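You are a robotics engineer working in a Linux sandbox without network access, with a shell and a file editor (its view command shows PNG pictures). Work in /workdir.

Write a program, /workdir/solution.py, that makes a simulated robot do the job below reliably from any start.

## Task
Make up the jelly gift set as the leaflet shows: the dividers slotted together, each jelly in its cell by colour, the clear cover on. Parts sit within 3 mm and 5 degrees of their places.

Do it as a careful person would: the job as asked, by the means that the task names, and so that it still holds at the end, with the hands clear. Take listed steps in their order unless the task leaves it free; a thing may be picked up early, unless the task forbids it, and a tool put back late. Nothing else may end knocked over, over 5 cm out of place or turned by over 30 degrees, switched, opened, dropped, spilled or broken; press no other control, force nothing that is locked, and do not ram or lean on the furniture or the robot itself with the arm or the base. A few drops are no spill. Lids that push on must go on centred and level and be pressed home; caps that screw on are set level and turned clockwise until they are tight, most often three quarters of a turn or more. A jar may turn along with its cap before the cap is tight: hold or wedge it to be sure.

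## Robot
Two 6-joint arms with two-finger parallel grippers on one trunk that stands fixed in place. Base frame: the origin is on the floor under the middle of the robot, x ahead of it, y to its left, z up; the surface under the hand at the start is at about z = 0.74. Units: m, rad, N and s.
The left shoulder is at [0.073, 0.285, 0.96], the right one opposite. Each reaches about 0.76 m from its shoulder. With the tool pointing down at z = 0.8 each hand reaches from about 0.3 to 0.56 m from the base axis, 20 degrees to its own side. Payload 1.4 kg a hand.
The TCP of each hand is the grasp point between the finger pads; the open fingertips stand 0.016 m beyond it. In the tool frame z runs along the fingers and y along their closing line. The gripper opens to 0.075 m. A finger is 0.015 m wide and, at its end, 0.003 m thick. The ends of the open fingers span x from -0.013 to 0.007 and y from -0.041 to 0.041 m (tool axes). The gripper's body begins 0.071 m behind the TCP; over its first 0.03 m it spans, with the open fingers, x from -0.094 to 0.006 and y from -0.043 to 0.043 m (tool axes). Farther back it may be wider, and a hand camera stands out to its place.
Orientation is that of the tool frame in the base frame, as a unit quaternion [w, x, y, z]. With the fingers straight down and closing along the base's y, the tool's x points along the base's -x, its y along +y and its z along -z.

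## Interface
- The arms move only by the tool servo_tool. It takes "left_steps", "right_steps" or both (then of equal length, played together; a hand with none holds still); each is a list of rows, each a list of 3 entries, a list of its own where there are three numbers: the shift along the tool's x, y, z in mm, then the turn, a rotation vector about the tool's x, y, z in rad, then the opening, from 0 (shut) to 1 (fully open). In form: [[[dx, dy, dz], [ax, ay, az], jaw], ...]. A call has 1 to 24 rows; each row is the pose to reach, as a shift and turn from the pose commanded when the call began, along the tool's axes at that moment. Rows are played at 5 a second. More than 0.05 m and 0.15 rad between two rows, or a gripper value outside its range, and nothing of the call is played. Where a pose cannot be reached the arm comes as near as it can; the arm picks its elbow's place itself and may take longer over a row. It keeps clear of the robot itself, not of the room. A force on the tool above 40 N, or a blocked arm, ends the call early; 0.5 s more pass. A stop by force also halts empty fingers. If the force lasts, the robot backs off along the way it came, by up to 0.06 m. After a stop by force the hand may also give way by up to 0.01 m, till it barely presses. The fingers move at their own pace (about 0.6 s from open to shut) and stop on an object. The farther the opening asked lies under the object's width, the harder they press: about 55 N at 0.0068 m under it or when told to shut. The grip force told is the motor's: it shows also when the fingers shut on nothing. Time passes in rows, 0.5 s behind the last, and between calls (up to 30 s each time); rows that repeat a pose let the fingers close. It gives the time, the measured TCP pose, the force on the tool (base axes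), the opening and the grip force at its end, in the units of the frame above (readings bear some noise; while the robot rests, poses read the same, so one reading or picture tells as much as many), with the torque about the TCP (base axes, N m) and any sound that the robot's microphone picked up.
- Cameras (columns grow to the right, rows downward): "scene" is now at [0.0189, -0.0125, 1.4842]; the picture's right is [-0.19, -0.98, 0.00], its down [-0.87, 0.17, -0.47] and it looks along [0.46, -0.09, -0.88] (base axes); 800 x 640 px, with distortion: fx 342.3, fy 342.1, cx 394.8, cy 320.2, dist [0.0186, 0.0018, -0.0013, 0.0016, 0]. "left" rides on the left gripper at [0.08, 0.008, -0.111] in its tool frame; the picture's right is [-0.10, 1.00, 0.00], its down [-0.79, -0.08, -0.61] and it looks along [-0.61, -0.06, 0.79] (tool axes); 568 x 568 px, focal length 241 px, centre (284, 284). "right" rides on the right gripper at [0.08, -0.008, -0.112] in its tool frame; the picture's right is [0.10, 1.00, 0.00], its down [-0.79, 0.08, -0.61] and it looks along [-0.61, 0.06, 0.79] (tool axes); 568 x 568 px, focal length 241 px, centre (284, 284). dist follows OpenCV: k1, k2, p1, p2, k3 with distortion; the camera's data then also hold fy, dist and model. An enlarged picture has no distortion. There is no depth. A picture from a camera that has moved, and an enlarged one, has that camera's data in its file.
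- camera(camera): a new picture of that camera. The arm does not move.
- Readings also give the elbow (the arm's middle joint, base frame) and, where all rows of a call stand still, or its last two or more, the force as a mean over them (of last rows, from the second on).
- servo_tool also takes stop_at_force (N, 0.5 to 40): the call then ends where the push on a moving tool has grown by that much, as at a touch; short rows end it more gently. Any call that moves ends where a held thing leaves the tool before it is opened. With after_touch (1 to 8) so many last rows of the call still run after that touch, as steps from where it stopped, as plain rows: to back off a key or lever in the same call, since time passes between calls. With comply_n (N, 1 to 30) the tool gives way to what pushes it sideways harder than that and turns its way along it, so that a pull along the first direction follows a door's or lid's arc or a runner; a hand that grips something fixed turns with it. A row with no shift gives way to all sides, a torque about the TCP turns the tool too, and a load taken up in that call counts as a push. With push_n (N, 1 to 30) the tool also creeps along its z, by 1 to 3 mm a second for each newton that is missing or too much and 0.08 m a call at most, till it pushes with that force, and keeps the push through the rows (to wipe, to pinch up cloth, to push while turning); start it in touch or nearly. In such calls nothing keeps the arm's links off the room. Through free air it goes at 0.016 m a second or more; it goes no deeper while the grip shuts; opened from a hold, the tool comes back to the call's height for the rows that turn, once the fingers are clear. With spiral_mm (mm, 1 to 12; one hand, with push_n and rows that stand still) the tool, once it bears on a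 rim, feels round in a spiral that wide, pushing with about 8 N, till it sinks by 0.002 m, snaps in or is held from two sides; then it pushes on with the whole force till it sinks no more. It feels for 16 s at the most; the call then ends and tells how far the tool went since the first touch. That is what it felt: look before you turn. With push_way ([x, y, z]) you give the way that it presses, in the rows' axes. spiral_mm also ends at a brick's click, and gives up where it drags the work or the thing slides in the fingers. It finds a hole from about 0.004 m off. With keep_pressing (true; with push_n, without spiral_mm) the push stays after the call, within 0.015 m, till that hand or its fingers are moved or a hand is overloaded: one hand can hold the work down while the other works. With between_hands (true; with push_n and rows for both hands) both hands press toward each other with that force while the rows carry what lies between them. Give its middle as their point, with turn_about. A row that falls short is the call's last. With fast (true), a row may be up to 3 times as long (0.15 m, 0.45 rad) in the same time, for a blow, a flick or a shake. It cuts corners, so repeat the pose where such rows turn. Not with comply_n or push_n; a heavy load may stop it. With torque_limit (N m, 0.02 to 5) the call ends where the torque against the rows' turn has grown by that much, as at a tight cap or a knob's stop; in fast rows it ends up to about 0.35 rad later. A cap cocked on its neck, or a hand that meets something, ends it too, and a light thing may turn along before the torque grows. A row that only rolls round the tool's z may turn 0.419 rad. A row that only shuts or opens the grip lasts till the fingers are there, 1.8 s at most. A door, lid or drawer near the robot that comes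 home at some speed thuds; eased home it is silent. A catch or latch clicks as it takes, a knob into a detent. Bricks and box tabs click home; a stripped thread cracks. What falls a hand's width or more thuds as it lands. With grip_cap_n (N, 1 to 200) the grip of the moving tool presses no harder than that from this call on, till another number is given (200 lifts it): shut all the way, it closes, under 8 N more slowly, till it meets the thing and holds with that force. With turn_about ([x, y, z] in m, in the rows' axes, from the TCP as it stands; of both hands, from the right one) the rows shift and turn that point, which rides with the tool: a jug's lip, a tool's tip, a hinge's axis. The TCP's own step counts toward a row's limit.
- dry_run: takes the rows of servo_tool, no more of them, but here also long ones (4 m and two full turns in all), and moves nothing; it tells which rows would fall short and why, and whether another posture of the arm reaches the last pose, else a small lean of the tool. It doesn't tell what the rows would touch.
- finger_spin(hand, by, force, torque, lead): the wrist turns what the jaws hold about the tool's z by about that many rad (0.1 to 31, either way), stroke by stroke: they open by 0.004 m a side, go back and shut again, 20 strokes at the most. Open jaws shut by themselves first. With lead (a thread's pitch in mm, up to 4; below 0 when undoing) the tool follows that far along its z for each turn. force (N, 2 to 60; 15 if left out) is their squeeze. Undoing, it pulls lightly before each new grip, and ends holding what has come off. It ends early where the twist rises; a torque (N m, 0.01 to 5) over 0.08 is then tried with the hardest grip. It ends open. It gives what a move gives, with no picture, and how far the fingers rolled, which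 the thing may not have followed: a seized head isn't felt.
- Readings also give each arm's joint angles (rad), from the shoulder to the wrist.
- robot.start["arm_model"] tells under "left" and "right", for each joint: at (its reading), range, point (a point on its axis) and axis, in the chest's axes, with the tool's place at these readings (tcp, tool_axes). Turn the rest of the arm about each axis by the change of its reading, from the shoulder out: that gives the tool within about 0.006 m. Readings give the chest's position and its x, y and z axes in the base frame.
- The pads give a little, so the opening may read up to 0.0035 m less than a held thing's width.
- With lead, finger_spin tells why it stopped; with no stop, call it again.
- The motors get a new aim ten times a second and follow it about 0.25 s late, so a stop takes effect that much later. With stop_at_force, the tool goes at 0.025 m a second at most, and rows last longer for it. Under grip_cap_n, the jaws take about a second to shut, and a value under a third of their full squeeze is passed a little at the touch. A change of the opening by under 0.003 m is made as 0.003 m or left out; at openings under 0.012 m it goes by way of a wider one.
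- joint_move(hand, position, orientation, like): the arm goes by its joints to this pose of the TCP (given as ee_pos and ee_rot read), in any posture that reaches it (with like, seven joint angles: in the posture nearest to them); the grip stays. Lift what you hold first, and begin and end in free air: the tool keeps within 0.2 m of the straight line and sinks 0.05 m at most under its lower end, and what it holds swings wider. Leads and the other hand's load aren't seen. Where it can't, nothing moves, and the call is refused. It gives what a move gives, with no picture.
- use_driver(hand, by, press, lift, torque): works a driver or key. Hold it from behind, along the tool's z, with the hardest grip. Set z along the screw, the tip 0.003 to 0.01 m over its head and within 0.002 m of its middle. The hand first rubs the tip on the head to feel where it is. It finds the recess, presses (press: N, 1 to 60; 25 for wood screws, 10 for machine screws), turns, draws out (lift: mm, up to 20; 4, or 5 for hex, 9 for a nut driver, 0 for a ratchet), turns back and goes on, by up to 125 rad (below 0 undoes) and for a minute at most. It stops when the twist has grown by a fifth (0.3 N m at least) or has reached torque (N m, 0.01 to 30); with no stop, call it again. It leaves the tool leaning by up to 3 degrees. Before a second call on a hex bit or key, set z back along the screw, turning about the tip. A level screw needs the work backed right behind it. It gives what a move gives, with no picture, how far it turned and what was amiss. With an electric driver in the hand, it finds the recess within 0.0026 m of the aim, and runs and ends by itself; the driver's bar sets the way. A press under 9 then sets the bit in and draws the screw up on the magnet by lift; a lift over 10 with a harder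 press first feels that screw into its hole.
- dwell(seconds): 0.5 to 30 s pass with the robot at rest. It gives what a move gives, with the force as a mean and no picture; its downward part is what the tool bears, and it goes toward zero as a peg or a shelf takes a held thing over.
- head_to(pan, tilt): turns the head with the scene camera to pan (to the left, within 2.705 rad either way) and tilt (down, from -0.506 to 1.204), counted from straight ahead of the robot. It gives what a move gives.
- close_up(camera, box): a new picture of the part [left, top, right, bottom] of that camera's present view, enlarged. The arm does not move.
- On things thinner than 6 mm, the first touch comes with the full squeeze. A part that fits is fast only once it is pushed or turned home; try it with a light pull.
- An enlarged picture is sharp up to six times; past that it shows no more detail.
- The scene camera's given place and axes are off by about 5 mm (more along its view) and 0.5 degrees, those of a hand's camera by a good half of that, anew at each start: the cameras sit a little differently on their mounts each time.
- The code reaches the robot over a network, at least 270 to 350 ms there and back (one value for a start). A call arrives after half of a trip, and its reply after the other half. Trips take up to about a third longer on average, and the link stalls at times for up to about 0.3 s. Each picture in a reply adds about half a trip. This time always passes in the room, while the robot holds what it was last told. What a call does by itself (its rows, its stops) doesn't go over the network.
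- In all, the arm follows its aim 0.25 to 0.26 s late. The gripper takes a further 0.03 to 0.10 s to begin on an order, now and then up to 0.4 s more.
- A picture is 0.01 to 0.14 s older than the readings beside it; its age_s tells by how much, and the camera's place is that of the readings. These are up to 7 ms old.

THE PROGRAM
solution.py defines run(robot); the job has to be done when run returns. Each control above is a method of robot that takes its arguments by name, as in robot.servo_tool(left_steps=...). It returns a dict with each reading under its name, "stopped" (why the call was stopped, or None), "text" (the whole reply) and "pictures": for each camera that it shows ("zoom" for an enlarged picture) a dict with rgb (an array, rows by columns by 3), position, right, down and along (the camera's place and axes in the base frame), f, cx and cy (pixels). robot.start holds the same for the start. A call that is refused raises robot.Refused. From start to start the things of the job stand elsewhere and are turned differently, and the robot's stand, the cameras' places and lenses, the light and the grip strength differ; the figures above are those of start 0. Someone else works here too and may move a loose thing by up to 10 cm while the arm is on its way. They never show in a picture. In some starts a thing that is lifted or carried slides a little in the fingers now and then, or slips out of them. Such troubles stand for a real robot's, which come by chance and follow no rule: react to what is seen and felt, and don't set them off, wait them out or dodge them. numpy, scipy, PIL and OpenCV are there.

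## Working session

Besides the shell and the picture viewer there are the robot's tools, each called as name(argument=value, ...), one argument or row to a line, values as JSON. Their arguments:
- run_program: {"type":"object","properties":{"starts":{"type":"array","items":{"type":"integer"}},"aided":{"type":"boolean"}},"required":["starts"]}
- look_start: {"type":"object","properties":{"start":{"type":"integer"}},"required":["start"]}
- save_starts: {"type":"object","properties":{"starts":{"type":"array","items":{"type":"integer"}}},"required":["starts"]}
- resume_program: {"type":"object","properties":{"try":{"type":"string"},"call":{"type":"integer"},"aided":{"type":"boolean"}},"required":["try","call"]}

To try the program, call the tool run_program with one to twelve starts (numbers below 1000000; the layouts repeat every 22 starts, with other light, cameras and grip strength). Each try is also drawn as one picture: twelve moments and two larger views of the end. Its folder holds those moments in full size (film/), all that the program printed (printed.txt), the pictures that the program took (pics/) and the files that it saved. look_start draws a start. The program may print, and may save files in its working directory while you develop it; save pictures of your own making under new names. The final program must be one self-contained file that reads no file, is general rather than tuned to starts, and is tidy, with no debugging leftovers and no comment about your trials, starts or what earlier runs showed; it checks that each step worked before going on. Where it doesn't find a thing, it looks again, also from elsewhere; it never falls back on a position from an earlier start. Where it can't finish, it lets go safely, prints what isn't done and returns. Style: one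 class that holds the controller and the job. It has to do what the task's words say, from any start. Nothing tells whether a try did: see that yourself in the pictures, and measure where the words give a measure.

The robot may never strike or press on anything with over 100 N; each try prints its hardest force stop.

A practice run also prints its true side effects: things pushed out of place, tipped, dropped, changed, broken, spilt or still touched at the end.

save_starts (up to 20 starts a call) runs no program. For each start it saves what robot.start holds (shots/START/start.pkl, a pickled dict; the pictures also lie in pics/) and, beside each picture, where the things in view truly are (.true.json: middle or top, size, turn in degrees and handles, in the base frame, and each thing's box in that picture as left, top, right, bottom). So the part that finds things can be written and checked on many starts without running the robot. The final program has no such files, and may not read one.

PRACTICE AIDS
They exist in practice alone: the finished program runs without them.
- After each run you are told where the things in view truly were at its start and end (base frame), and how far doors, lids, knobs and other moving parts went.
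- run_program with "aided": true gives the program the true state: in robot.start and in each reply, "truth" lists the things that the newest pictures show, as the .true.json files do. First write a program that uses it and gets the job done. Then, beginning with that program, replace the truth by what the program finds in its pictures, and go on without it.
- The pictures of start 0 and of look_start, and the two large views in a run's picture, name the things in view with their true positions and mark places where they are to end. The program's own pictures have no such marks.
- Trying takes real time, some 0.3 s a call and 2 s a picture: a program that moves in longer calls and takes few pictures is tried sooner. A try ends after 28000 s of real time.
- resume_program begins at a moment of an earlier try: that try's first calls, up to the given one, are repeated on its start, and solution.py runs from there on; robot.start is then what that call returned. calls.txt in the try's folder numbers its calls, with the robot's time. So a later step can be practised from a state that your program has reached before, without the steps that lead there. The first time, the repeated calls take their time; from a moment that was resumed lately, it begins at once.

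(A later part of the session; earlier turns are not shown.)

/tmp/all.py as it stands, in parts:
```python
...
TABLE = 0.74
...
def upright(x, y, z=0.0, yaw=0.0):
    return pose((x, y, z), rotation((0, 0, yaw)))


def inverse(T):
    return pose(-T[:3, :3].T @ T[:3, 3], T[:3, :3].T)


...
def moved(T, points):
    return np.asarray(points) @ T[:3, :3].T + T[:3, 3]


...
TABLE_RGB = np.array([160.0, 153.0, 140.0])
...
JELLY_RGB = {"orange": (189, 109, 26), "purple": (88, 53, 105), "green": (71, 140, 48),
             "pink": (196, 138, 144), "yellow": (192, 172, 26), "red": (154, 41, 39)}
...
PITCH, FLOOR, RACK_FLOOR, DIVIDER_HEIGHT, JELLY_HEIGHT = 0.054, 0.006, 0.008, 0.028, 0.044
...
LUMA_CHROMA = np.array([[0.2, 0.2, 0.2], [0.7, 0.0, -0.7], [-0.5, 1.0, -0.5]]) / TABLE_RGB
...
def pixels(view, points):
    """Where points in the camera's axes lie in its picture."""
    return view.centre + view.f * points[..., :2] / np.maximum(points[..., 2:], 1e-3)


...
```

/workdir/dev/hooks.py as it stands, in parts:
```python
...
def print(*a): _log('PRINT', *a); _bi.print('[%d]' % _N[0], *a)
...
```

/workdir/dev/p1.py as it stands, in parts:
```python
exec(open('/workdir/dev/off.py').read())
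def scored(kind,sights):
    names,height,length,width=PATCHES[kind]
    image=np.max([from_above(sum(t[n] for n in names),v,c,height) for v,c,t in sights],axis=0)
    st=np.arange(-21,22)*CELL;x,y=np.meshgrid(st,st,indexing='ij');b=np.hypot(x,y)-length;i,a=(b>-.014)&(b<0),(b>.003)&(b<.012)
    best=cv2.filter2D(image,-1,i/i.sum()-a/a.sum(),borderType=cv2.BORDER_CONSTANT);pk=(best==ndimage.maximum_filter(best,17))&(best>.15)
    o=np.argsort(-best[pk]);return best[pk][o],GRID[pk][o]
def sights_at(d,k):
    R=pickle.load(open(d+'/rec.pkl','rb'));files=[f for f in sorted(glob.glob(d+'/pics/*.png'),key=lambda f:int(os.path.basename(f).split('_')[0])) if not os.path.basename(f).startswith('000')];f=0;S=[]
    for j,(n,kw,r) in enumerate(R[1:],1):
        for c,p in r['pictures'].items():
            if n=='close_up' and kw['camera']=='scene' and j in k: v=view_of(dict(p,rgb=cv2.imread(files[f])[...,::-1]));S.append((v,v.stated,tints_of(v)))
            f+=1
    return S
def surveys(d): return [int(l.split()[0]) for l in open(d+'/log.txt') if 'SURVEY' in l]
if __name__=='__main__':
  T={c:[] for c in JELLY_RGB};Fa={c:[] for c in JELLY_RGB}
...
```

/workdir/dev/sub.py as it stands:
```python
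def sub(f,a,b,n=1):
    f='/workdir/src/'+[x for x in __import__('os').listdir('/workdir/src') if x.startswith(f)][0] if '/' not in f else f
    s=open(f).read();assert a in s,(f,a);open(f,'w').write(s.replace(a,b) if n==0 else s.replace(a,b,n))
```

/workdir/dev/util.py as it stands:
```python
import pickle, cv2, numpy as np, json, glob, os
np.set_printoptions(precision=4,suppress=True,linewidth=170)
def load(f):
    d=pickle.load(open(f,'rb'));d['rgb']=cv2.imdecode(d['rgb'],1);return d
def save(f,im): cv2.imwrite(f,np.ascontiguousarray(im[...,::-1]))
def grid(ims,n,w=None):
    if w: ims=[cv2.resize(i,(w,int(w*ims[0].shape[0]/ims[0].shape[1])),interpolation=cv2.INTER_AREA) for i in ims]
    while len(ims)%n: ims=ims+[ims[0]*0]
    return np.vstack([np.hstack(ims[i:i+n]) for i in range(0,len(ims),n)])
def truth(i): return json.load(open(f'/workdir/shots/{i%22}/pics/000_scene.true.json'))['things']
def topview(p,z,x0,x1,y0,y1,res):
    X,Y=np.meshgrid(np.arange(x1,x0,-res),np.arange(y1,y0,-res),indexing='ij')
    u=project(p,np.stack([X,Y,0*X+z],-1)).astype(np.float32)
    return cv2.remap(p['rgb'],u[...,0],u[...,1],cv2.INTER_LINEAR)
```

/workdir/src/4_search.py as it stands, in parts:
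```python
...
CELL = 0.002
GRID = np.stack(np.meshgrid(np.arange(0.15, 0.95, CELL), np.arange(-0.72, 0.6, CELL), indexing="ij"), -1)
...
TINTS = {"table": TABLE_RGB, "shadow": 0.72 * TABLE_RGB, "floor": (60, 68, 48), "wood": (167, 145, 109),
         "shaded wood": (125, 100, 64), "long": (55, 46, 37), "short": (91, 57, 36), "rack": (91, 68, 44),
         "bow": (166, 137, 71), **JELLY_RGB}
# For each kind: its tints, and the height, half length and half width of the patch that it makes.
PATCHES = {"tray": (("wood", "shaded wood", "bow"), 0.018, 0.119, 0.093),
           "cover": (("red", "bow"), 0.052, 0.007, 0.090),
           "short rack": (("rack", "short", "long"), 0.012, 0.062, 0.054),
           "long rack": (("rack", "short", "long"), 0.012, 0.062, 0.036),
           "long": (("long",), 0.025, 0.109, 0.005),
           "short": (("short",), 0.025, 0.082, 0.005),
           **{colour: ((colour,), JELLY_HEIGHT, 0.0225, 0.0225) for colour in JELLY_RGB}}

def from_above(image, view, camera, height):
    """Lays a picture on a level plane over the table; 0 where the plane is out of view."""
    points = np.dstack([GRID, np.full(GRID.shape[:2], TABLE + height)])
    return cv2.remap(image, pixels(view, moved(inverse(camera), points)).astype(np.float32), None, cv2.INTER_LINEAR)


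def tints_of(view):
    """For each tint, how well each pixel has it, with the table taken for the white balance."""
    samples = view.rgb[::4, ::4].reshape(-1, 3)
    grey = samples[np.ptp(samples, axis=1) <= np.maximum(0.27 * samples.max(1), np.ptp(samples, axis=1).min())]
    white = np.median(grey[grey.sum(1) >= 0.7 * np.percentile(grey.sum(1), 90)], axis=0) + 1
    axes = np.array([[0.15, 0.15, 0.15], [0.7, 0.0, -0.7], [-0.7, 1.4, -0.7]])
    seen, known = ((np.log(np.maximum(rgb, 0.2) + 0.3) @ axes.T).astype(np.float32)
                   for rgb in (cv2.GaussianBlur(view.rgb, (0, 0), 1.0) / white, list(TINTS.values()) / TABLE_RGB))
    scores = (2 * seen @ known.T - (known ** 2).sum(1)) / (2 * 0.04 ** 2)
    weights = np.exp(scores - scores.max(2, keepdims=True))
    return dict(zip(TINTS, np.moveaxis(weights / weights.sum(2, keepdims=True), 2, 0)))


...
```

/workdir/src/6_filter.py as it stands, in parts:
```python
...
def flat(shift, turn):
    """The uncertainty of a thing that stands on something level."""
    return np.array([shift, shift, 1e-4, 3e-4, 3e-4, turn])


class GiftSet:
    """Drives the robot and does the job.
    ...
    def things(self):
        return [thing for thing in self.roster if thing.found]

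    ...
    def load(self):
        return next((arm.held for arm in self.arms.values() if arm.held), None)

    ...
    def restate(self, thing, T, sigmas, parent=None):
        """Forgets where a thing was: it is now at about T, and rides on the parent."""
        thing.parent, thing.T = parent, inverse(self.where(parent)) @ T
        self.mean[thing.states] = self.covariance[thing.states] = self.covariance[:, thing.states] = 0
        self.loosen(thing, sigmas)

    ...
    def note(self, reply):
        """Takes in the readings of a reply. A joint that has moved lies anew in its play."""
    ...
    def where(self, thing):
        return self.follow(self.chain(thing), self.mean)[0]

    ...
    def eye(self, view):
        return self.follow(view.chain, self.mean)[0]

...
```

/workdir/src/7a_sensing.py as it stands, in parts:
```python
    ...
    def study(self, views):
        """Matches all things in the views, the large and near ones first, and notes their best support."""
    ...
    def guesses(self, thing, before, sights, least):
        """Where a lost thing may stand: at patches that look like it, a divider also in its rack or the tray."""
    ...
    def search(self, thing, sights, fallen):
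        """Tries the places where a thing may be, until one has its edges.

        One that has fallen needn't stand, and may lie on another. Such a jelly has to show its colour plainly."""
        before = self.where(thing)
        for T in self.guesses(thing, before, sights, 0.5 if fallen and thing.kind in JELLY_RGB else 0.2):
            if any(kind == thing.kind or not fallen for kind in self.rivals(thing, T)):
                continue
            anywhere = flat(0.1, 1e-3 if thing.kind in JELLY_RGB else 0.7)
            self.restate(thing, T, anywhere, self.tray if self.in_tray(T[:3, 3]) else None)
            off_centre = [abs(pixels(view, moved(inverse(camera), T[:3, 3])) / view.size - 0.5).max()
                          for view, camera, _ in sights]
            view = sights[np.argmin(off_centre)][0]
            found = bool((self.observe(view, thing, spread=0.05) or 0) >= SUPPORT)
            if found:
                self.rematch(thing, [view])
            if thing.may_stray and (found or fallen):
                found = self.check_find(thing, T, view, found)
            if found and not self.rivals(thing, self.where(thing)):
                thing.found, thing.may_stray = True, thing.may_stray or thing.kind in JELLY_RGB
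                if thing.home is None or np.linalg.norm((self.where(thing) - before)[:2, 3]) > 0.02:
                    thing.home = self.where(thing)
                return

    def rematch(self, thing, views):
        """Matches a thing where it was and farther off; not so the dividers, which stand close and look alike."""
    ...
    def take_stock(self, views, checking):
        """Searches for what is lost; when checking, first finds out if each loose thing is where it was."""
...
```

```bash
cd /workdir && cat src/3_vision.py; cat dev/check.py
```

```text
# ---------------------------------------------------------------- matching edges

LUMA_CHROMA = np.array([[0.2, 0.2, 0.2], [0.7, 0.0, -0.7], [-0.5, 1.0, -0.5]]) / TABLE_RGB
COMPASS = np.array([(np.cos(a), np.sin(a)) for a in np.arange(8) * np.pi / 4])
HORIZON = np.array([2, 4, 7, 11, 16, 23, 32, 45, 62]) * 1e-3


def pixels(view, points):
    """Where points in the camera's axes lie in its picture."""
    return view.centre + view.f * points[..., :2] / np.maximum(points[..., 2:], 1e-3)


def cast(eye, targets, bodies, shrink=0.0):
    """Follows rays from the eye through the targets into bodies, each (model, pose).

    Gives the depth of the first hit, as a share of the way to the target, its colour and
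    normal, and whether it lies behind glass."""
    rays = targets - eye
    depth = (TABLE - 0.003 - eye[2]) / np.minimum(rays[:, 2], -1e-3)
    colour, facing = np.tile(TABLE_RGB, (len(rays), 1)), np.tile((0.0, 0.0, 1.0), (len(rays), 1))
    directions, glass = unit(rays), np.full(len(rays), np.inf)
    for shape, T in bodies:
        to_middle = moved(T, shape.middle) - eye
        near = np.nonzero(np.linalg.norm(np.cross(directions, to_middle), axis=1) < shape.radius)[0]
        if not len(near):
            continue
        normals = shape.planes[:, :3] @ T[:3, :3].T
        rate = (normals @ rays[near].T + 1e-12).astype(np.float32)
        along = (normals @ (T[:3, 3] - eye) - shape.planes[:, 3] - shrink).astype(np.float32)[:, None] / rate
        entry = np.where(rate < 0, along, -np.inf)
        enter = np.maximum.reduceat(entry, shape.first)
        leave = np.minimum.reduceat(np.where(rate > 0, along, np.inf), shape.first)
        enter[(enter >= leave) | (enter < 0)] = np.inf
        glass[near] = np.minimum(glass[near], enter[shape.clear].min(0, initial=np.inf))
        enter[shape.clear] = np.inf
        hit = np.nonzero(enter.min(0) < depth[near])[0]
        solid, ray = enter[:, hit].argmin(0), near[hit]
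        face = np.where(shape.owner[:, None] == solid, entry[:, hit], -np.inf).argmax(0)
        depth[ray], colour[ray], facing[ray] = enter[solid, hit], shape.colours[solid], normals[face]
    return depth, colour, facing, glass < (np.minimum(depth, 1) if shrink else depth)


def appearance(eye, targets, bodies, heights):
    """The colours seen toward the targets. A surface is the darker, the less of the sky it sees."""
    depth, colour, facing, veiled = cast(eye, targets, bodies)
    points = eye + depth[:, None] * (targets - eye) + 0.0025 * facing
    around = height_at(heights, *(points[:, k, None, None] + np.outer(COMPASS[:, k], HORIZON) for k in (0, 1)))
    level = np.maximum(points[:, 2] - 0.012 * (facing[:, 2] < 0.5) * (points[:, 2] < TABLE + 0.035), TABLE + FLOOR)
    horizon = np.arctan(((around - level[:, None, None]) / HORIZON).max(2).clip(0))
    sky = facing[:, 2:] * np.cos(horizon) ** 2
    sky += facing[:, :2] @ COMPASS.T * (np.pi / 2 - horizon - np.sin(2 * horizon) / 2)
    openness = np.minimum(sky.clip(0).mean(1) / (0.5 + 0.5 * facing[:, 2].clip(-0.5)), 1)
    darkest = np.where((colour == TABLE_RGB).all(1), 0.7, 0.34)
    colour *= ((0.87 + 0.1 * facing[:, 2]) * (darkest + (1 - darkest) * openness ** 2.5))[:, None]
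    return colour + 0.32 * veiled[:, None] * (GLASS - colour)


def expected_edges(view, camera, shape, T, others, heights):
    """The points on a thing's edges that should show, with the change of colour across them."""
    eye, bodies = camera[:3, 3], [(shape, T), *others]
    points = moved(T, shape.points)
    across = np.cross(shape.tangents @ T[:3, :3].T, unit(points - eye))
    local = moved(inverse(camera), points)
    spots = pixels(view, local)
    inside = (spots > 4).all(1) & (spots < view.size - 5).all(1) & (local[:, 2] > 0.02)
    chosen = np.nonzero(inside & (np.linalg.norm(across, axis=1) > 0.3))[0]
    depth, _, _, veiled = cast(eye, points[chosen], bodies, 1e-4)
    chosen = chosen[(depth > 1) & ~(veiled & shape.clear.any())]
    aside = unit(across[chosen]) * 3e-4
    sides = appearance(eye, np.vstack([points[chosen] + aside, points[chosen] - aside]), bodies, heights)
    contrast = np.subtract(*np.split(sides, 2)) @ LUMA_CHROMA.T
    clear = np.nan_to_num(np.linalg.norm(contrast, axis=1)) > 0.045
    chosen, aside, contrast = chosen[clear], aside[clear], contrast[clear]
    spots = spots[chosen]
    tangent = unit(pixels(view, moved(inverse(camera) @ T, (shape.points + 1e-4 * shape.tangents)[chosen])) - spots)
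    normal = tangent[:, ::-1] * (1, -1)
    normal *= np.sign(((pixels(view, moved(inverse(camera), points[chosen] + aside)) - spots) * normal).sum(1))[:, None]
    x, y, z = local[chosen].T
    gain = np.c_[normal, -(normal[:, 0] * x + normal[:, 1] * y) / z] * (view.f / z)[:, None]
    gain = gain @ camera[:3, :3].T @ T[:3, :3]
    return Record(spots=spots, normal=normal, contrast=contrast, blurs=shape.blurs[chosen] * view.f / z,
                  jacobian=np.c_[gain, np.cross(shape.points[chosen], gain)])


def edge_candidates(view, edges, reach):
    """Along each point's normal, the offsets and strengths of the best fitting colour steps."""
    offsets = np.arange(-np.ceil(reach) - 1, np.ceil(reach) + 1.1, 0.5)
    line = edges.spots[:, None] + edges.normal[:, None] * offsets[:, None]
    tangent = (edges.normal[:, ::-1] * (1, -1))[:, None]
    profile = sum(cv2.remap(view.channels, (line + k * tangent).astype(np.float32), None, cv2.INTER_CUBIC,
                            borderMode=cv2.BORDER_REPLICATE) for k in (-1.5, 0, 1.5)) / 3
    change = (profile[:, 2:] - profile[:, :-2]) * 2.5
    response = np.maximum((change * unit(edges.contrast)[:, None]).sum(2), 1e-9)
    likeness = response / (np.linalg.norm(change, axis=2) + 1e-6)
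    wanted = 0.015 + 0.2 * np.linalg.norm(edges.contrast, axis=1)[:, None]
    strength = (response ** 2 / (response ** 2 + wanted ** 2) * likeness ** 2)[:, 1:-1]
    before, here, after = response[:, :-2], response[:, 1:-1], response[:, 2:]
    strength *= (here > before) & (here >= after)
    place = offsets[2:-2] + 0.25 * (before - after) / np.minimum(before - 2 * here + after, -1e-9)
    best = np.argsort(-strength, axis=1)[:, :int(2 + reach / 10)]
    return np.take_along_axis(place, best, 1), np.take_along_axis(strength, best, 1)


def align(view, edges, mean, root, spread):
    """Finds the step of a thing's pose that lays its edges best on the picture's.

    The prior is mean + root @ (unit noise). The search begins at many steps, drawn spread
    times as widely as the prior. Gives what the picture says of the step in information form."""
    J = edges.jacobian @ root
    width = np.percentile(np.linalg.norm(J, axis=1), 90) * spread
    places, strengths = edge_candidates(view, edges, np.clip(3 * width + 2 * edges.blurs.max(), 3, 90))
    prior = np.linalg.solve(root, mean)
    steps = np.random.default_rng(0).normal(size=(int(np.clip(12 * width, 1, 96)), 6)) * spread
    steps[0] = 0
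    worth = min(0.5, 40 / len(J))
    for slack in np.geomspace(max(0.6 * width, 1.0), 0.7, 5 + int(3 * np.log1p(width))):
        blur = np.hypot(slack, edges.blurs)
        misses = places - (steps @ J.T)[:, :, None]
        weights = strengths * np.exp(-0.5 * np.minimum((misses / blur[:, None]) ** 2, 60))
        found = weights.sum(2)
        weights /= found[:, :, None] + 0.15
        gains = weights.sum(2) * worth / blur ** 2
        pull = ((weights * places).sum(2) * worth / blur ** 2) @ J + prior
        steps = np.linalg.solve((J.T * gains[:, None]) @ J + np.eye(6), pull[..., None])[..., 0]
    best = np.argmax(worth * np.log1p(found / 0.15).sum(1) - 0.25 * ((steps - prior) ** 2).sum(1))
    return Record(information=(edges.jacobian.T * gains[best]) @ edges.jacobian, found=found[best] > 0.2,
                  pull=np.linalg.solve(root.T, pull[best] - prior), width=width)


def view_of(picture):
    """A picture with its camera's stated pose and with the colour channels used for matching."""
    U, _, V = np.linalg.svd(np.array([picture["right"], picture["down"], picture["along"]]).T)
    rgb = np.asarray(picture["rgb"], np.float32)
    return Record(rgb=rgb, stated=pose(picture["position"], U @ V), f=picture["f"],
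                  centre=np.array([picture["cx"], picture["cy"]]), size=np.array(rgb.shape[1::-1]),
                  channels=cv2.GaussianBlur(rgb @ LUMA_CHROMA.T.astype(np.float32), (0, 0), 0.7))


# true end errors (mm) in the tray's frame, from the last truths of an aided run
import pickle,sys,glob,numpy as np
P=(("orange","purple","green","pink"),("yellow","red","red","yellow"),("pink","green","purple","orange"))
pl=[(c,(j-1.5)*54,(1-i)*54,768) for i,r in enumerate(P) for j,c in enumerate(r)]+[('long',0,y,760) for y in(27,-27)]+[('short',x,0,760) for x in(-54,0,54)]
for d in sorted(glob.glob('runs/'+sys.argv[1]+'_*'),key=lambda d:int(d.split('start')[1])):
    R=pickle.load(open(d+'/rec.pkl','rb'));T=[r['truth'] for n,k,r in R if r.get('truth') and r['pictures']][-6:]
    tray=[t for tr in T for t in tr if 'tray' in t['name']][-1];a=np.radians(tray['yaw']);M=np.array([[np.cos(a),np.sin(a)],[-np.sin(a),np.cos(a)]]);E={}
    for tr in T:
        for t in tr:
            p=np.r_[M@(np.array(t['centre'][:2])-tray['centre'][:2]),t['centre'][2]]*1e3;c=[q for q in pl if t['name'].startswith(q[0])]
            if c: q=min(c,key=lambda q:np.linalg.norm(p-q[1:]));E[q]=(np.linalg.norm(p-q[1:]),t['tilt'])
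    j=sorted(e[0] for q,e in E.items() if q[3]==768)
    print(d[5:],len(E),'jellies max %.1f %.1f med %.1f'%(j[-1],j[-2],np.median(j)),'dividers %.1f'%max(e[0] for q,e in E.items() if q[3]==760),'tilt',max(e[1] for e in E.values()),'| ways',open(d+'/log.txt').read().count(' WAY '))
```

```bash
cd /workdir && cat dev/off.py | head -20; cat > dev/p3.py <<'EOF'
exec(open('/workdir/dev/p1.py').read().split("if __name__")[0])
d='runs/027_start86'
for k in surveys(d)[:2]:
    S=sights_at(d,(k-1,k));print(k,[(round(float(a),2),b.round(2).tolist()) for a,b in zip(*scored('orange',S))][:6])
    v,c,t=S[1];p=pixels(v,moved(inverse(c),np.array([.291,-.221,.784]))).astype(int)
    print(v.rgb[p[1]-8:p[1]+8,p[0]-8:p[0]+8].mean((0,1)),{n:round(float(x[p[1]-8:p[1]+8,p[0]-8:p[0]+8].mean()),2) for n,x in t.items()})
    samples = v.rgb[::4, ::4].reshape(-1, 3)
    grey = samples[np.ptp(samples, axis=1) <= np.maximum(0.27 * samples.max(1), np.ptp(samples, axis=1).min())]
    print('white',np.median(grey[grey.sum(1) >= 0.7 * np.percentile(grey.sum(1), 90)], axis=0))
    if k==surveys(d)[0]: cv2.imwrite('v/a.png',np.hstack([v.rgb[...,::-1],np.dstack([t['bow']+t['wood'],t['yellow'],t['orange']])*255]).astype(np.uint8))
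EOF
rm -f v/a.png; python3 dev/p3.py
```

```text
# offline helpers on top of src/*
import pickle,json,glob,os,sys,time
_src=''.join(open(f).read() for f in sorted(glob.glob('/workdir/src/[1-9]*.py')))
open('/tmp/all.py','w').write(_src);exec(compile(_src,'/tmp/all.py','exec'))
exec(open('/workdir/dev/util.py').read())
from scipy.spatial.transform import Rotation as Rot
def qpose(r,h):
    q=r[h+'_ee_rot'];return pose(r[h+'_ee_pos'],Rot.from_quat([*q[1:],q[0]]).as_matrix())
def V(f):
    p=load(f);v=view_of(p);v.cam=p['cam'];v.last=p['last'];v.name=f;return v
def draw(v,es,im=None):
    im=v.rgb.astype('uint8').copy() if im is None else im
    for e,m in es:
        for a,f in zip(e.spots,m.found):
            x,y=np.round(a).astype(int)
            if 0<x<im.shape[1]-1 and 0<y<im.shape[0]-1: im[y:y+2,x:x+2]=(0,255,0) if f else (255,0,255)
    return im
_align=align;LAST=[None]
def align(v,e,*a):
    m=_align(v,e,*a);LAST[0]=(e,m);return m
6 [(0.53, [0.7, -0.41])]
[219.8359 143.8086  70.9141] {'table': 0.0, 'shadow': 0.0, 'floor': 0.0, 'wood': 0.0, 'shaded wood': 0.0, 'long': 0.0, 'short': 0.0, 'rack': 0.0, 'bow': 1.0, 'orange': 0.0, 'purple': 0.0, 'green': 0.0, 'pink': 0.0, 'yellow': 0.0, 'red': 0.0}
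white [235. 225. 222.]
429 [(0.39, [0.56, 0.1])]
[220.6797 144.6172  71.7969] {'table': 0.0, 'shadow': 0.0, 'floor': 0.0, 'wood': 0.0, 'shaded wood': 0.02, 'long': 0.0, 'short': 0.07, 'rack': 0.0, 'bow': 0.92, 'orange': 0.0, 'purple': 0.0, 'green': 0.0, 'pink': 0.0, 'yellow': 0.0, 'red': 0.0}
white [251. 244. 241.]
```

View /workdir/v/a.png

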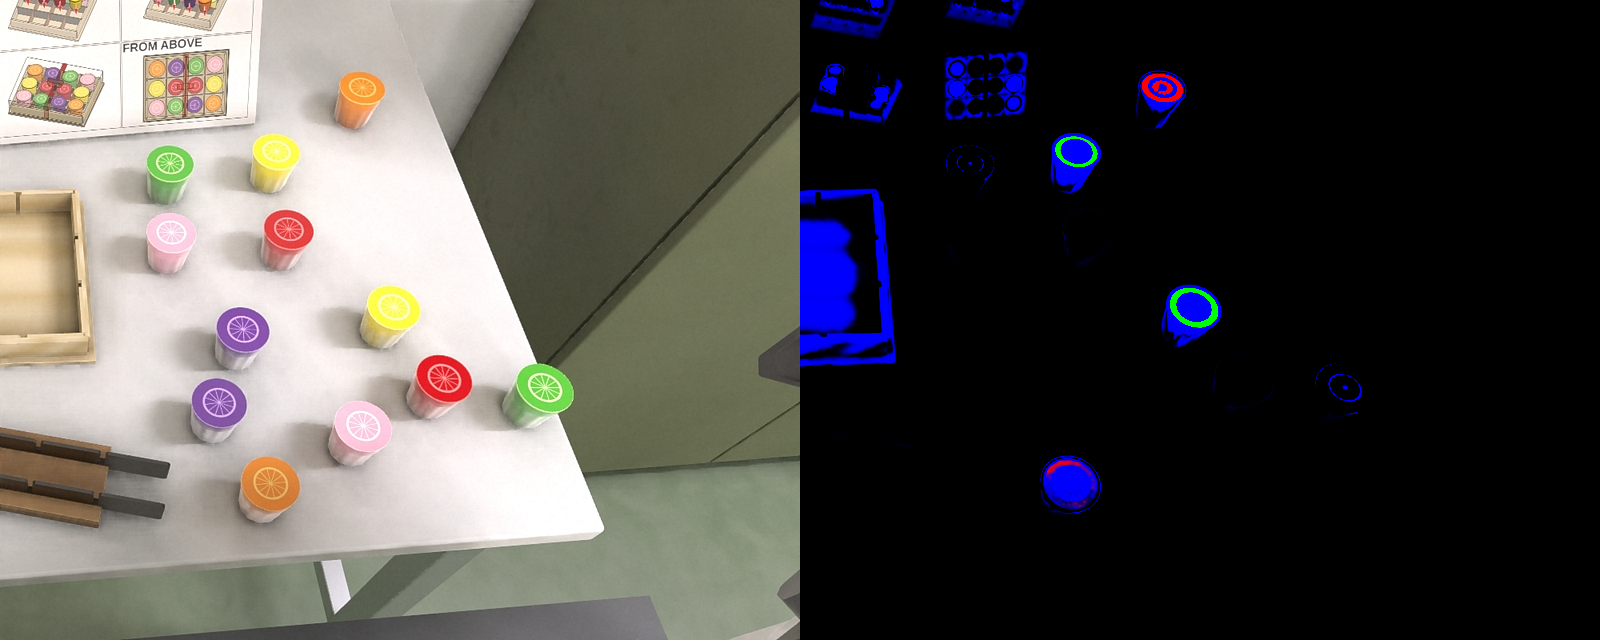

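```bash
cd /workdir && ls shots | tr '\n' ' '; ls runs | sed 's/_start.*//' | uniq -c | tail -12; cat dev/util.py | head -30; du -sh runs; df -h /workdir | tail -1
```

```text
0 1 10 11 12 13 14 15 16 17 18 19 2 20 21 22 23 3 4 5 6 7 8 9       7 016
     12 017
     12 018
      1 019
      1 020
      4 021
     12 022
      3 023
     12 024
      4 025
      3 026
     12 027
import pickle, cv2, numpy as np, json, glob, os
np.set_printoptions(precision=4,suppress=True,linewidth=170)
def load(f):
    d=pickle.load(open(f,'rb'));d['rgb']=cv2.imdecode(d['rgb'],1);return d
def save(f,im): cv2.imwrite(f,np.ascontiguousarray(im[...,::-1]))
def grid(ims,n,w=None):
    if w: ims=[cv2.resize(i,(w,int(w*ims[0].shape[0]/ims[0].shape[1])),interpolation=cv2.INTER_AREA) for i in ims]
    while len(ims)%n: ims=ims+[ims[0]*0]
    return np.vstack([np.hstack(ims[i:i+n]) for i in range(0,len(ims),n)])
def truth(i): return json.load(open(f'/workdir/shots/{i%22}/pics/000_scene.true.json'))['things']
def topview(p,z,x0,x1,y0,y1,res):
    X,Y=np.meshgrid(np.arange(x1,x0,-res),np.arange(y1,y0,-res),indexing='ij')
    u=project(p,np.stack([X,Y,0*X+z],-1)).astype(np.float32)
    return cv2.remap(p['rgb'],u[...,0],u[...,1],cv2.INTER_LINEAR)
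15G	runs
/dev/vda        252G   19G   63G  23% /
```

save_starts(
  starts=[200,201,202,203,204,205,206,207,208,209,210,211,212,213,214,215,216,217,218,219],
)

```text
shots/200: start.pkl, pics/000_scene.true.json, pics/000_right.true.json, pics/000_left.true.json
shots/201: start.pkl, pics/000_scene.true.json, pics/000_right.true.json, pics/000_left.true.json
shots/202: start.pkl, pics/000_scene.true.json, pics/000_right.true.json, pics/000_left.true.json
shots/203: start.pkl, pics/000_scene.true.json, pics/000_right.true.json, pics/000_left.true.json
shots/204: start.pkl, pics/000_scene.true.json, pics/000_right.true.json, pics/000_left.true.json
shots/205: start.pkl, pics/000_scene.true.json, pics/000_right.true.json, pics/000_left.true.json
shots/206: start.pkl, pics/000_scene.true.json, pics/000_right.true.json, pics/000_left.true.json
shots/207: start.pkl, pics/000_scene.true.json, pics/000_right.true.json, pics/000_left.true.json
shots/208: start.pkl, pics/000_scene.true.json, pics/000_right.true.json, pics/000_left.true.json
shots/209: start.pkl, pics/000_scene.true.json, pics/000_right.true.json, pics/000_left.true.json
shots/210: start.pkl, pics/000_scene.true.json, pics/000_right.true.json, pics/000_left.true.json
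shots/211: start.pkl, pics/000_scene.true.json, pics/000_right.true.json, pics/000_left.true.json
shots/212: start.pkl, pics/000_scene.true.json, pics/000_right.true.json, pics/000_left.true.json
shots/213: start.pkl, pics/000_scene.true.json, pics/000_right.true.json, pics/000_left.true.json
shots/214: start.pkl, pics/000_scene.true.json, pics/000_right.true.json, pics/000_left.true.json
shots/215: start.pkl, pics/000_scene.true.json, pics/000_right.true.json, pics/000_left.true.json
shots/216: start.pkl, pics/000_scene.true.json, pics/000_right.true.json, pics/000_left.true.json
shots/217: start.pkl, pics/000_scene.true.json, pics/000_right.true.json, pics/000_left.true.json
shots/218: start.pkl, pics/000_scene.true.json, pics/000_right.true.json, pics/000_left.true.json
shots/219: start.pkl, pics/000_scene.true.json, pics/000_right.true.json, pics/000_left.true.json
```

```bash
cd /workdir && cat > dev/c1.py <<'EOF'
# caches first-survey views with the fitted places of the things
exec(open('/workdir/dev/p1.py').read().split("if __name__")[0])
os.makedirs('cache',exist_ok=True);seen={}
for d in sorted(glob.glob('runs/0*_start*')):
    if os.path.exists(d+'/rec.pkl') and os.path.exists(d+'/log.txt') and int(d[5:8])>=12 and surveys(d) and surveys(d)[0]<10: seen[int(d.split('start')[1])]=d
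for n,d in sorted(seen.items())[int(sys.argv[1])::2]:
    R=pickle.load(open(d+'/rec.pkl','rb'));st=R[0][2]
    for c,p in st['pictures'].items(): p['rgb']=cv2.imread(f'{d}/pics/000_{c}.png')[...,::-1]
    job=GiftSet(Record(start=st,Refused=KeyError));k=surveys(d)[0]
    for r in R[1:k-1]: job.note(r[2])
    S=sights_at(d,(k-1,k));V_=[s[0] for s in S]
    if len(V_)!=2: print('skip',d);continue
    for v in V_: v.arm,v.chain=None,[(v.stated,job.scene_states,np.eye(6))]
    S=job.take_stock(V_,True);things=[(t.kind,job.where(t)) for t in job.things]
    if len(things)<21: print(d,[t.kind for t in job.roster if not t.found])
    if n==86: things.append(('orange',upright(.291,-.221,TABLE)))
    pickle.dump(dict(d=d,k=k,views=[dict(rgb=v.rgb.astype(np.uint8),stated=v.stated,f=v.f,centre=v.centre,size=v.size,cam=c) for v,c,_ in S],things=things),open(f'cache/{n}.pkl','wb'))
EOF
export OMP_NUM_THREADS=1 OPENBLAS_NUM_THREADS=1; (python3 dev/c1.py 0 & python3 dev/c1.py 1; wait); ls cache | wc -l
```

```text
runs/027_start86 ['orange']
69
```

```bash
cd /workdir && cat > dev/c2.py <<'EOF'
exec(open('/workdir/dev/off.py').read())
def cached():
    for f in sorted(glob.glob('cache/*.pkl'),key=lambda f:int(f[6:-4])):
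        D=pickle.load(open(f,'rb'));vs=[Record(**v) for v in D['views']]
        for v in vs: v.rgb=v.rgb.astype(np.float32);v.channels=cv2.GaussianBlur(v.rgb@LUMA_CHROMA.T.astype(np.float32),(0,0),.7)
        yield int(f[6:-4]),vs,D['things']
def white_of(v):
    samples = v.rgb[::4, ::4].reshape(-1, 3)
    grey = samples[np.ptp(samples, axis=1) <= np.maximum(0.27 * samples.max(1), np.ptp(samples, axis=1).min())]
    return np.median(grey[grey.sum(1) >= 0.7 * np.percentile(grey.sum(1), 90)], axis=0) + 1
AX=np.array([[0.15, 0.15, 0.15], [0.7, 0.0, -0.7], [-0.7, 1.4, -0.7]])
def feat(rgb): return np.log(np.maximum(rgb,.2)+.3)@AX.T
if __name__=='__main__':
    O={c:[] for c in [*JELLY_RGB,'bow']};W=[]
    a=np.arange(40)*2*np.pi/40
    for n,vs,things in cached():
        for v in vs:
            w=white_of(v);W.append(w);b=cv2.GaussianBlur(v.rgb,(0,0),1)
            for k,T in things:
                if k in JELLY_RGB:
                    ps=[pixels(v,moved(inverse(v.cam)@T,np.c_[r*np.cos(a),r*np.sin(a),0*a+.044])) for r in(.018,.008)]
                    if (ps[0]<3).any() or (ps[0]>v.size-3).any(): continue
                    O[k].append([np.median(b[p[:,1].astype(int),p[:,0].astype(int)],0)/w for p in ps]+[(n,0,0)])
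    print('white',np.percentile(W,(0,5,50,95,100),axis=0).round())
    im=np.full((700,1100,3),255,np.uint8)
    def xy(f): return int(300+f[1]*800),int(350-f[2]*330)
    for k,o in O.items():
        if not o: continue
        o=np.array(o);print(k,len(o),'ring',*(np.percentile(o[:,0]*TABLE_RGB,q,axis=0).round() for q in(1,50,99)),'mid',np.median(o[:,1]*TABLE_RGB,0).round())
        for f in feat(o[:,0]): cv2.circle(im,xy(f),2,JELLY_RGB[k],-1)
        for f in feat(o[:,1]): cv2.circle(im,xy(f),2,JELLY_RGB[k],1)
    for k,c in TINTS.items(): p=xy(feat(np.array(c)/TABLE_RGB));cv2.drawMarker(im,p,(0,0,0),0,12,2);cv2.putText(im,k,(p[0]+6,p[1]-4),0,.45,(0,0,0))
    save('v/a.png',im);pickle.dump(O,open('/tmp/O.pkl','wb'))
EOF
rm -f v/a.png; python3 dev/c2.py
```

```text
white [[108. 106. 105.]
 [148. 144. 131.]
 [168. 164. 154.]
 [205. 194. 187.]
 [236. 226. 223.]]
orange 138 ring [162.  91.   1.] [190. 109.  28.] [200. 117.  46.] mid [191. 117.  35.]
purple 141 ring [80. 32. 95.] [ 86.  52. 104.] [ 93.  60. 111.] mid [ 97.  62. 113.]
green 159 ring [ 61. 131.  36.] [ 74. 140.  51.] [ 84. 150.  61.] mid [ 89. 146.  61.]
pink 142 ring [175. 128. 134.] [195. 138. 144.] [209. 146. 152.] mid [196. 145. 148.]
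yellow 139 ring [175. 163.   1.] [194. 174.  23.] [203. 181.  48.] mid [195. 176.  47.]
red 145 ring [145.  10.  14.] [155.  42.  39.] [164.  56.  51.] mid [161.  51.  47.]
```

View /workdir/v/a.png

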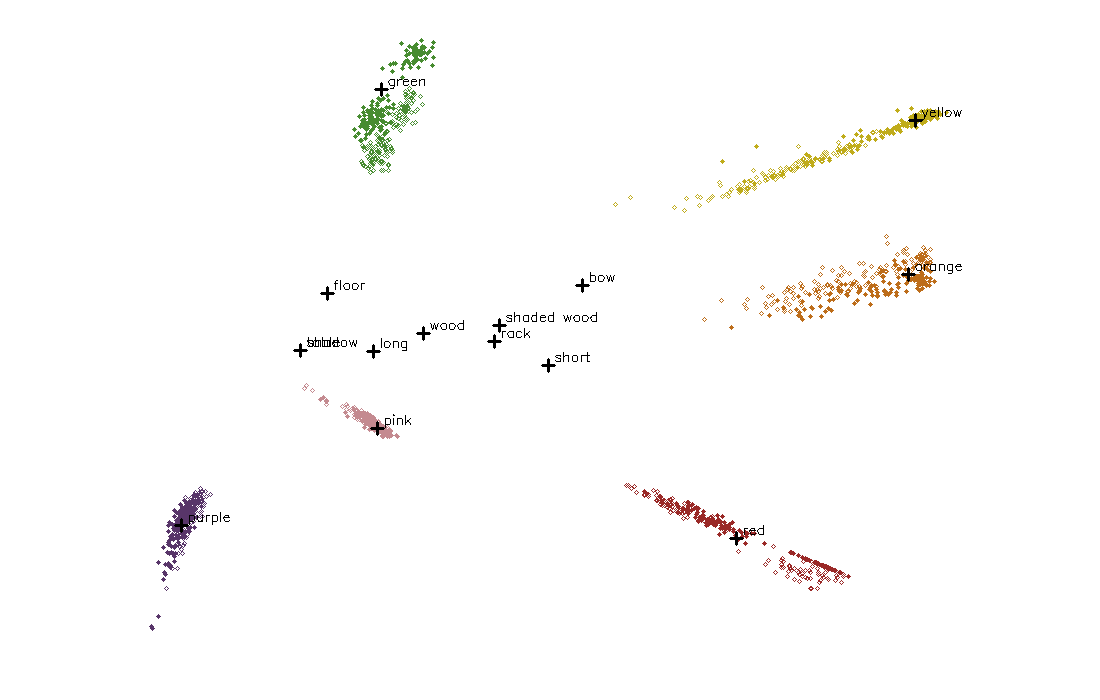

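```bash
cd /workdir && cat > /tmp/e2.py <<'EOF'
exec(open('dev/sub.py').read())
sub('4','''         "bow": (166, 137, 71), **JELLY_RGB}
''','''         "bow": (166, 137, 71), **JELLY_RGB,
         **{"pale " + colour: 0.75 * np.array(rgb) + 0.25 * TABLE_RGB for colour, rgb in JELLY_RGB.items()}}
''')
sub('4','''**{colour: ((colour,), JELLY_HEIGHT, 0.0225, 0.0225) for colour in JELLY_RGB}}''','''**{colour: ((colour, "pale " + colour), JELLY_HEIGHT, 0.0225, 0.0225) for colour in JELLY_RGB}}''')
sub('4','''"cover": (("red", "bow"),''','''"cover": (("red", "pale red", "bow"),''')
EOF
cp -r src dev/src_027; python3 /tmp/e2.py
cat > dev/c3.py <<'EOF'
exec(open('/workdir/dev/c2.py').read().split("if __name__")[0])
def score_map(kind,sights):
    names,height,length,width=PATCHES[kind]
    image=np.max([from_above(sum(t[n] for n in names),v,c,height) for v,c,t in sights],axis=0)
    st=np.arange(-21,22)*CELL;x,y=np.meshgrid(st,st,indexing='ij');b=np.hypot(x,y)-length;i,a=(b>-.014)&(b<0),(b>.003)&(b<.012)
    best=cv2.filter2D(image,-1,i/i.sum()-a/a.sum(),borderType=cv2.BORDER_CONSTANT);pk=(best==ndimage.maximum_filter(best,17))&(best>.05)
    return best[pk],GRID[pk]
AUG={'plain':lambda x:x,'bright':lambda x:np.minimum(x*1.15,255),'glare':lambda x:x*.93+14,'dim':lambda x:x*.7}
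for name in sys.argv[1:]:
    T={c:[] for c in JELLY_RGB};F={c:[] for c in JELLY_RGB}
    for n,vs,things in cached():
        for v in vs: v.rgb=AUG[name](v.rgb)
        S=[(v,v.cam,tints_of(v)) for v in vs]
        for c in JELLY_RGB:
            s,p=score_map(c,S);true=np.zeros(len(s),bool)
            for k,X in things:
                if k==c: near=np.linalg.norm(p-X[:2,3],axis=1)<.012;true|=near;T[c].append((round(float(s[near].max(initial=0)),2),n))
            if (~true).any(): j=np.argmax(s*~true);F[c].append((round(float(s[j]),2),n,*p[j].round(2).tolist()))
    for c in T: print(name,c,'true',*sorted(T[c])[:3],'false',*sorted(F[c])[::-1][:3])
EOF
export OMP_NUM_THREADS=1 OPENBLAS_NUM_THREADS=1; (python3 dev/c3.py plain bright > /tmp/a1 & python3 dev/c3.py glare dim > /tmp/a2; wait); cat /tmp/a1 /tmp/a2
```

```text
plain orange true (0.73, 61) (0.76, 86) (0.78, 38) false (0.18, 87, 0.76, -0.14) (0.17, 64, 0.76, -0.19) (0.17, 62, 0.78, -0.08)
plain purple true (0.88, 31) (0.88, 53) (0.89, 75) false (0.23, 65, 0.86, -0.23) (0.23, 36, 0.85, -0.32) (0.22, 80, 0.85, -0.32)
plain green true (0.84, 39) (0.84, 84) (0.85, 31) false (0.33, 78, 0.39, 0.45) (0.31, 77, 0.39, 0.44) (0.3, 74, 0.39, 0.4)
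plain pink true (0.56, 86) (0.73, 86) (0.74, 61) false (0.36, 54, 0.81, -0.11) (0.34, 76, 0.82, -0.11) (0.32, 24, 0.85, -0.11)
plain yellow true (0.56, 37) (0.56, 81) (0.59, 38) false (0.69, 35, 0.52, 0.41) (0.68, 39, 0.47, 0.35) (0.67, 58, 0.47, 0.4)
plain red true (0.82, 82) (0.83, 38) (0.84, 60) false (0.7, 39, 0.53, 0.53) (0.69, 83, 0.54, 0.52) (0.68, 74, 0.49, 0.52)
bright orange true (0.5, 61) (0.59, 38) (0.61, 86) false (0.18, 87, 0.76, -0.14) (0.17, 64, 0.76, -0.19) (0.17, 62, 0.78, -0.08)
bright purple true (0.88, 31) (0.88, 53) (0.89, 70) false (0.23, 65, 0.86, -0.23) (0.23, 36, 0.85, -0.32) (0.22, 76, 0.8, -0.11)
bright green true (0.81, 86) (0.83, 61) (0.83, 86) false (0.33, 78, 0.39, 0.45) (0.31, 77, 0.39, 0.44) (0.3, 74, 0.39, 0.4)
bright pink true (0.0, 86) (0.2, 61) (0.28, 86) false (0.36, 54, 0.81, -0.11) (0.34, 76, 0.82, -0.11) (0.32, 24, 0.85, -0.11)
bright yellow true (0.41, 86) (0.56, 37) (0.56, 61) false (0.69, 35, 0.52, 0.41) (0.68, 39, 0.47, 0.35) (0.67, 79, 0.52, 0.4)
bright red true (0.82, 82) (0.83, 38) (0.84, 60) false (0.7, 39, 0.53, 0.53) (0.69, 83, 0.54, 0.52) (0.68, 74, 0.49, 0.52)
glare orange true (0.69, 86) (0.7, 38) (0.74, 37) false (0.13, 60, 0.9, -0.16) (0.13, 56, 0.83, -0.25) (0.13, 24, 0.83, -0.16)
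glare purple true (0.9, 31) (0.9, 53) (0.91, 57) false (0.22, 65, 0.86, -0.23) (0.22, 36, 0.84, -0.32) (0.22, 32, 0.81, -0.1)
glare green true (0.85, 31) (0.85, 53) (0.85, 84) false (0.21, 42, 0.4, 0.5) (0.18, 68, 0.33, 0.46) (0.18, 64, 0.76, -0.23)
glare pink true (0.53, 86) (0.7, 86) (0.72, 61) false (0.34, 54, 0.81, -0.11) (0.32, 76, 0.82, -0.11) (0.3, 32, 0.83, -0.1)
glare yellow true (0.47, 37) (0.48, 81) (0.51, 38) false (0.61, 39, 0.48, 0.36) (0.58, 69, 0.53, 0.5) (0.58, 59, 0.56, 0.45)
glare red true (0.83, 38) (0.84, 60) (0.84, 82) false (0.71, 39, 0.53, 0.53) (0.68, 83, 0.54, 0.52) (0.68, 74, 0.49, 0.52)
dim orange true (0.73, 61) (0.76, 86) (0.78, 38) false (0.18, 87, 0.76, -0.14) (0.17, 64, 0.76, -0.19) (0.17, 62, 0.78, -0.08)
dim purple true (0.88, 31) (0.88, 53) (0.89, 75) false (0.23, 73, 0.83, -0.26) (0.23, 65, 0.86, -0.23) (0.23, 36, 0.84, -0.32)
dim green true (0.84, 39) (0.84, 84) (0.85, 31) false (0.33, 78, 0.39, 0.45) (0.31, 77, 0.39, 0.44) (0.3, 74, 0.39, 0.4)
dim pink true (0.56, 86) (0.73, 86) (0.74, 61) false (0.36, 54, 0.81, -0.11) (0.34, 76, 0.82, -0.11) (0.32, 24, 0.85, -0.11)
dim yellow true (0.55, 37) (0.56, 81) (0.59, 38) false (0.69, 35, 0.52, 0.41) (0.68, 39, 0.47, 0.35) (0.67, 58, 0.47, 0.4)
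dim red true (0.82, 82) (0.83, 38) (0.84, 60) false (0.7, 39, 0.53, 0.53) (0.69, 83, 0.54, 0.52) (0.68, 74, 0.49, 0.52)
```

```bash
cd /workdir && cat > /tmp/e3.py <<'EOF'
exec(open('dev/sub.py').read())
sub('4','''    seen, known = ((np.log(np.maximum(rgb, 0.2) + 0.3) @ axes.T).astype(np.float32)
                   for rgb in (cv2.GaussianBlur(view.rgb, (0, 0), 1.0) / white, list(TINTS.values()) / TABLE_RGB))
''','''    expected = np.minimum(list(TINTS.values()) / TABLE_RGB * white, 255)
    seen, known = ((np.log(np.maximum(rgb / white, 0.2) + 0.3) @ axes.T).astype(np.float32)
                   for rgb in (cv2.GaussianBlur(view.rgb, (0, 0), 1.0), expected))
''')
sub('7a','''        One that has fallen needn't stand, and may lie on another. Such a jelly has to show its colour plainly."""
        before = self.where(thing)
        for T in self.guesses(thing, before, sights, 0.5 if fallen and thing.kind in JELLY_RGB else 0.2):
            if any(kind == thing.kind or not fallen for kind in self.rivals(thing, T)):
                continue
            anywhere = flat(0.1, 1e-3 if thing.kind in JELLY_RGB else 0.7)
''','''        One that has fallen needn't stand, and may lie on another; but it is near, and a jelly's colour is plain."""
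        before, anywhere = self.where(thing), flat(0.1, 1e-3 if thing.kind in JELLY_RGB else 0.7)
        for T in self.guesses(thing, before, sights, 0.5 if fallen and thing.kind in JELLY_RGB else 0.2):
            rivals = self.rivals(thing, T)
            if thing.kind in rivals or (np.linalg.norm((T - before)[:2, 3]) > 0.35 if fallen else rivals):
                continue
''')
sub('7a','''                    thing.home = self.where(thing)
                return
''','''                    thing.home = self.where(thing)
                return
        self.restate(thing, before, anywhere)
''')
EOF
python3 /tmp/e3.py
cat > dev/c4.py <<'EOF'
# whole first survey on cached views, with changed light
exec(open('/workdir/dev/c2.py').read().split("if __name__")[0])
AUG={'plain':lambda x:x,'bright':lambda x:np.minimum(x*1.15,255),'glare':lambda x:x*.93+14,'dim':lambda x:x*.7}
name=sys.argv[1];only=list(map(int,sys.argv[2:]));low={}
for n,vs,things in cached():
    if only and n not in only: continue
    D=pickle.load(open(f'cache/{n}.pkl','rb'));d=D['d'];R=pickle.load(open(d+'/rec.pkl','rb'));st=R[0][2]
    for c,p in st['pictures'].items(): p['rgb']=cv2.imread(f'{d}/pics/000_{c}.png')[...,::-1]
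    job=GiftSet(Record(start=st,Refused=KeyError))
    for r in R[1:D['k']-1]: job.note(r[2])
    for v in vs:
        v.rgb=AUG[name](v.rgb);v.channels=cv2.GaussianBlur(v.rgb@LUMA_CHROMA.T.astype(np.float32),(0,0),.7);v.arm,v.chain=None,[(v.stated,job.scene_states,np.eye(6))]
    job.take_stock(vs,True);job.study(vs)
    bad=[t.kind for t in job.roster if not t.found or min(np.linalg.norm((job.where(t)-T)[:2,3]) for k,T in things if k==t.kind)>.008]
    if bad: print(name,n,bad,flush=True)
    for t in job.things: low.setdefault(t.kind,[]).append((round(float(t.support or 0),2),n))
print(name,*(f'{k} {sorted(v)[:2]}' for k,v in low.items()))
EOF
export OMP_NUM_THREADS=1 OPENBLAS_NUM_THREADS=1; (python3 dev/c4.py plain > /tmp/a1 2>&1 & (python3 dev/c3.py bright; python3 dev/c4.py bright 86 61 38 37 81; python3 dev/c4.py glare 86 61 38 37 81) > /tmp/a2 2>&1; wait); cat /tmp/a1 /tmp/a2
```

```text
Still running in the background as job /tmp/bash_jobs.1000/6c118ab0339b (pid 11308).
```

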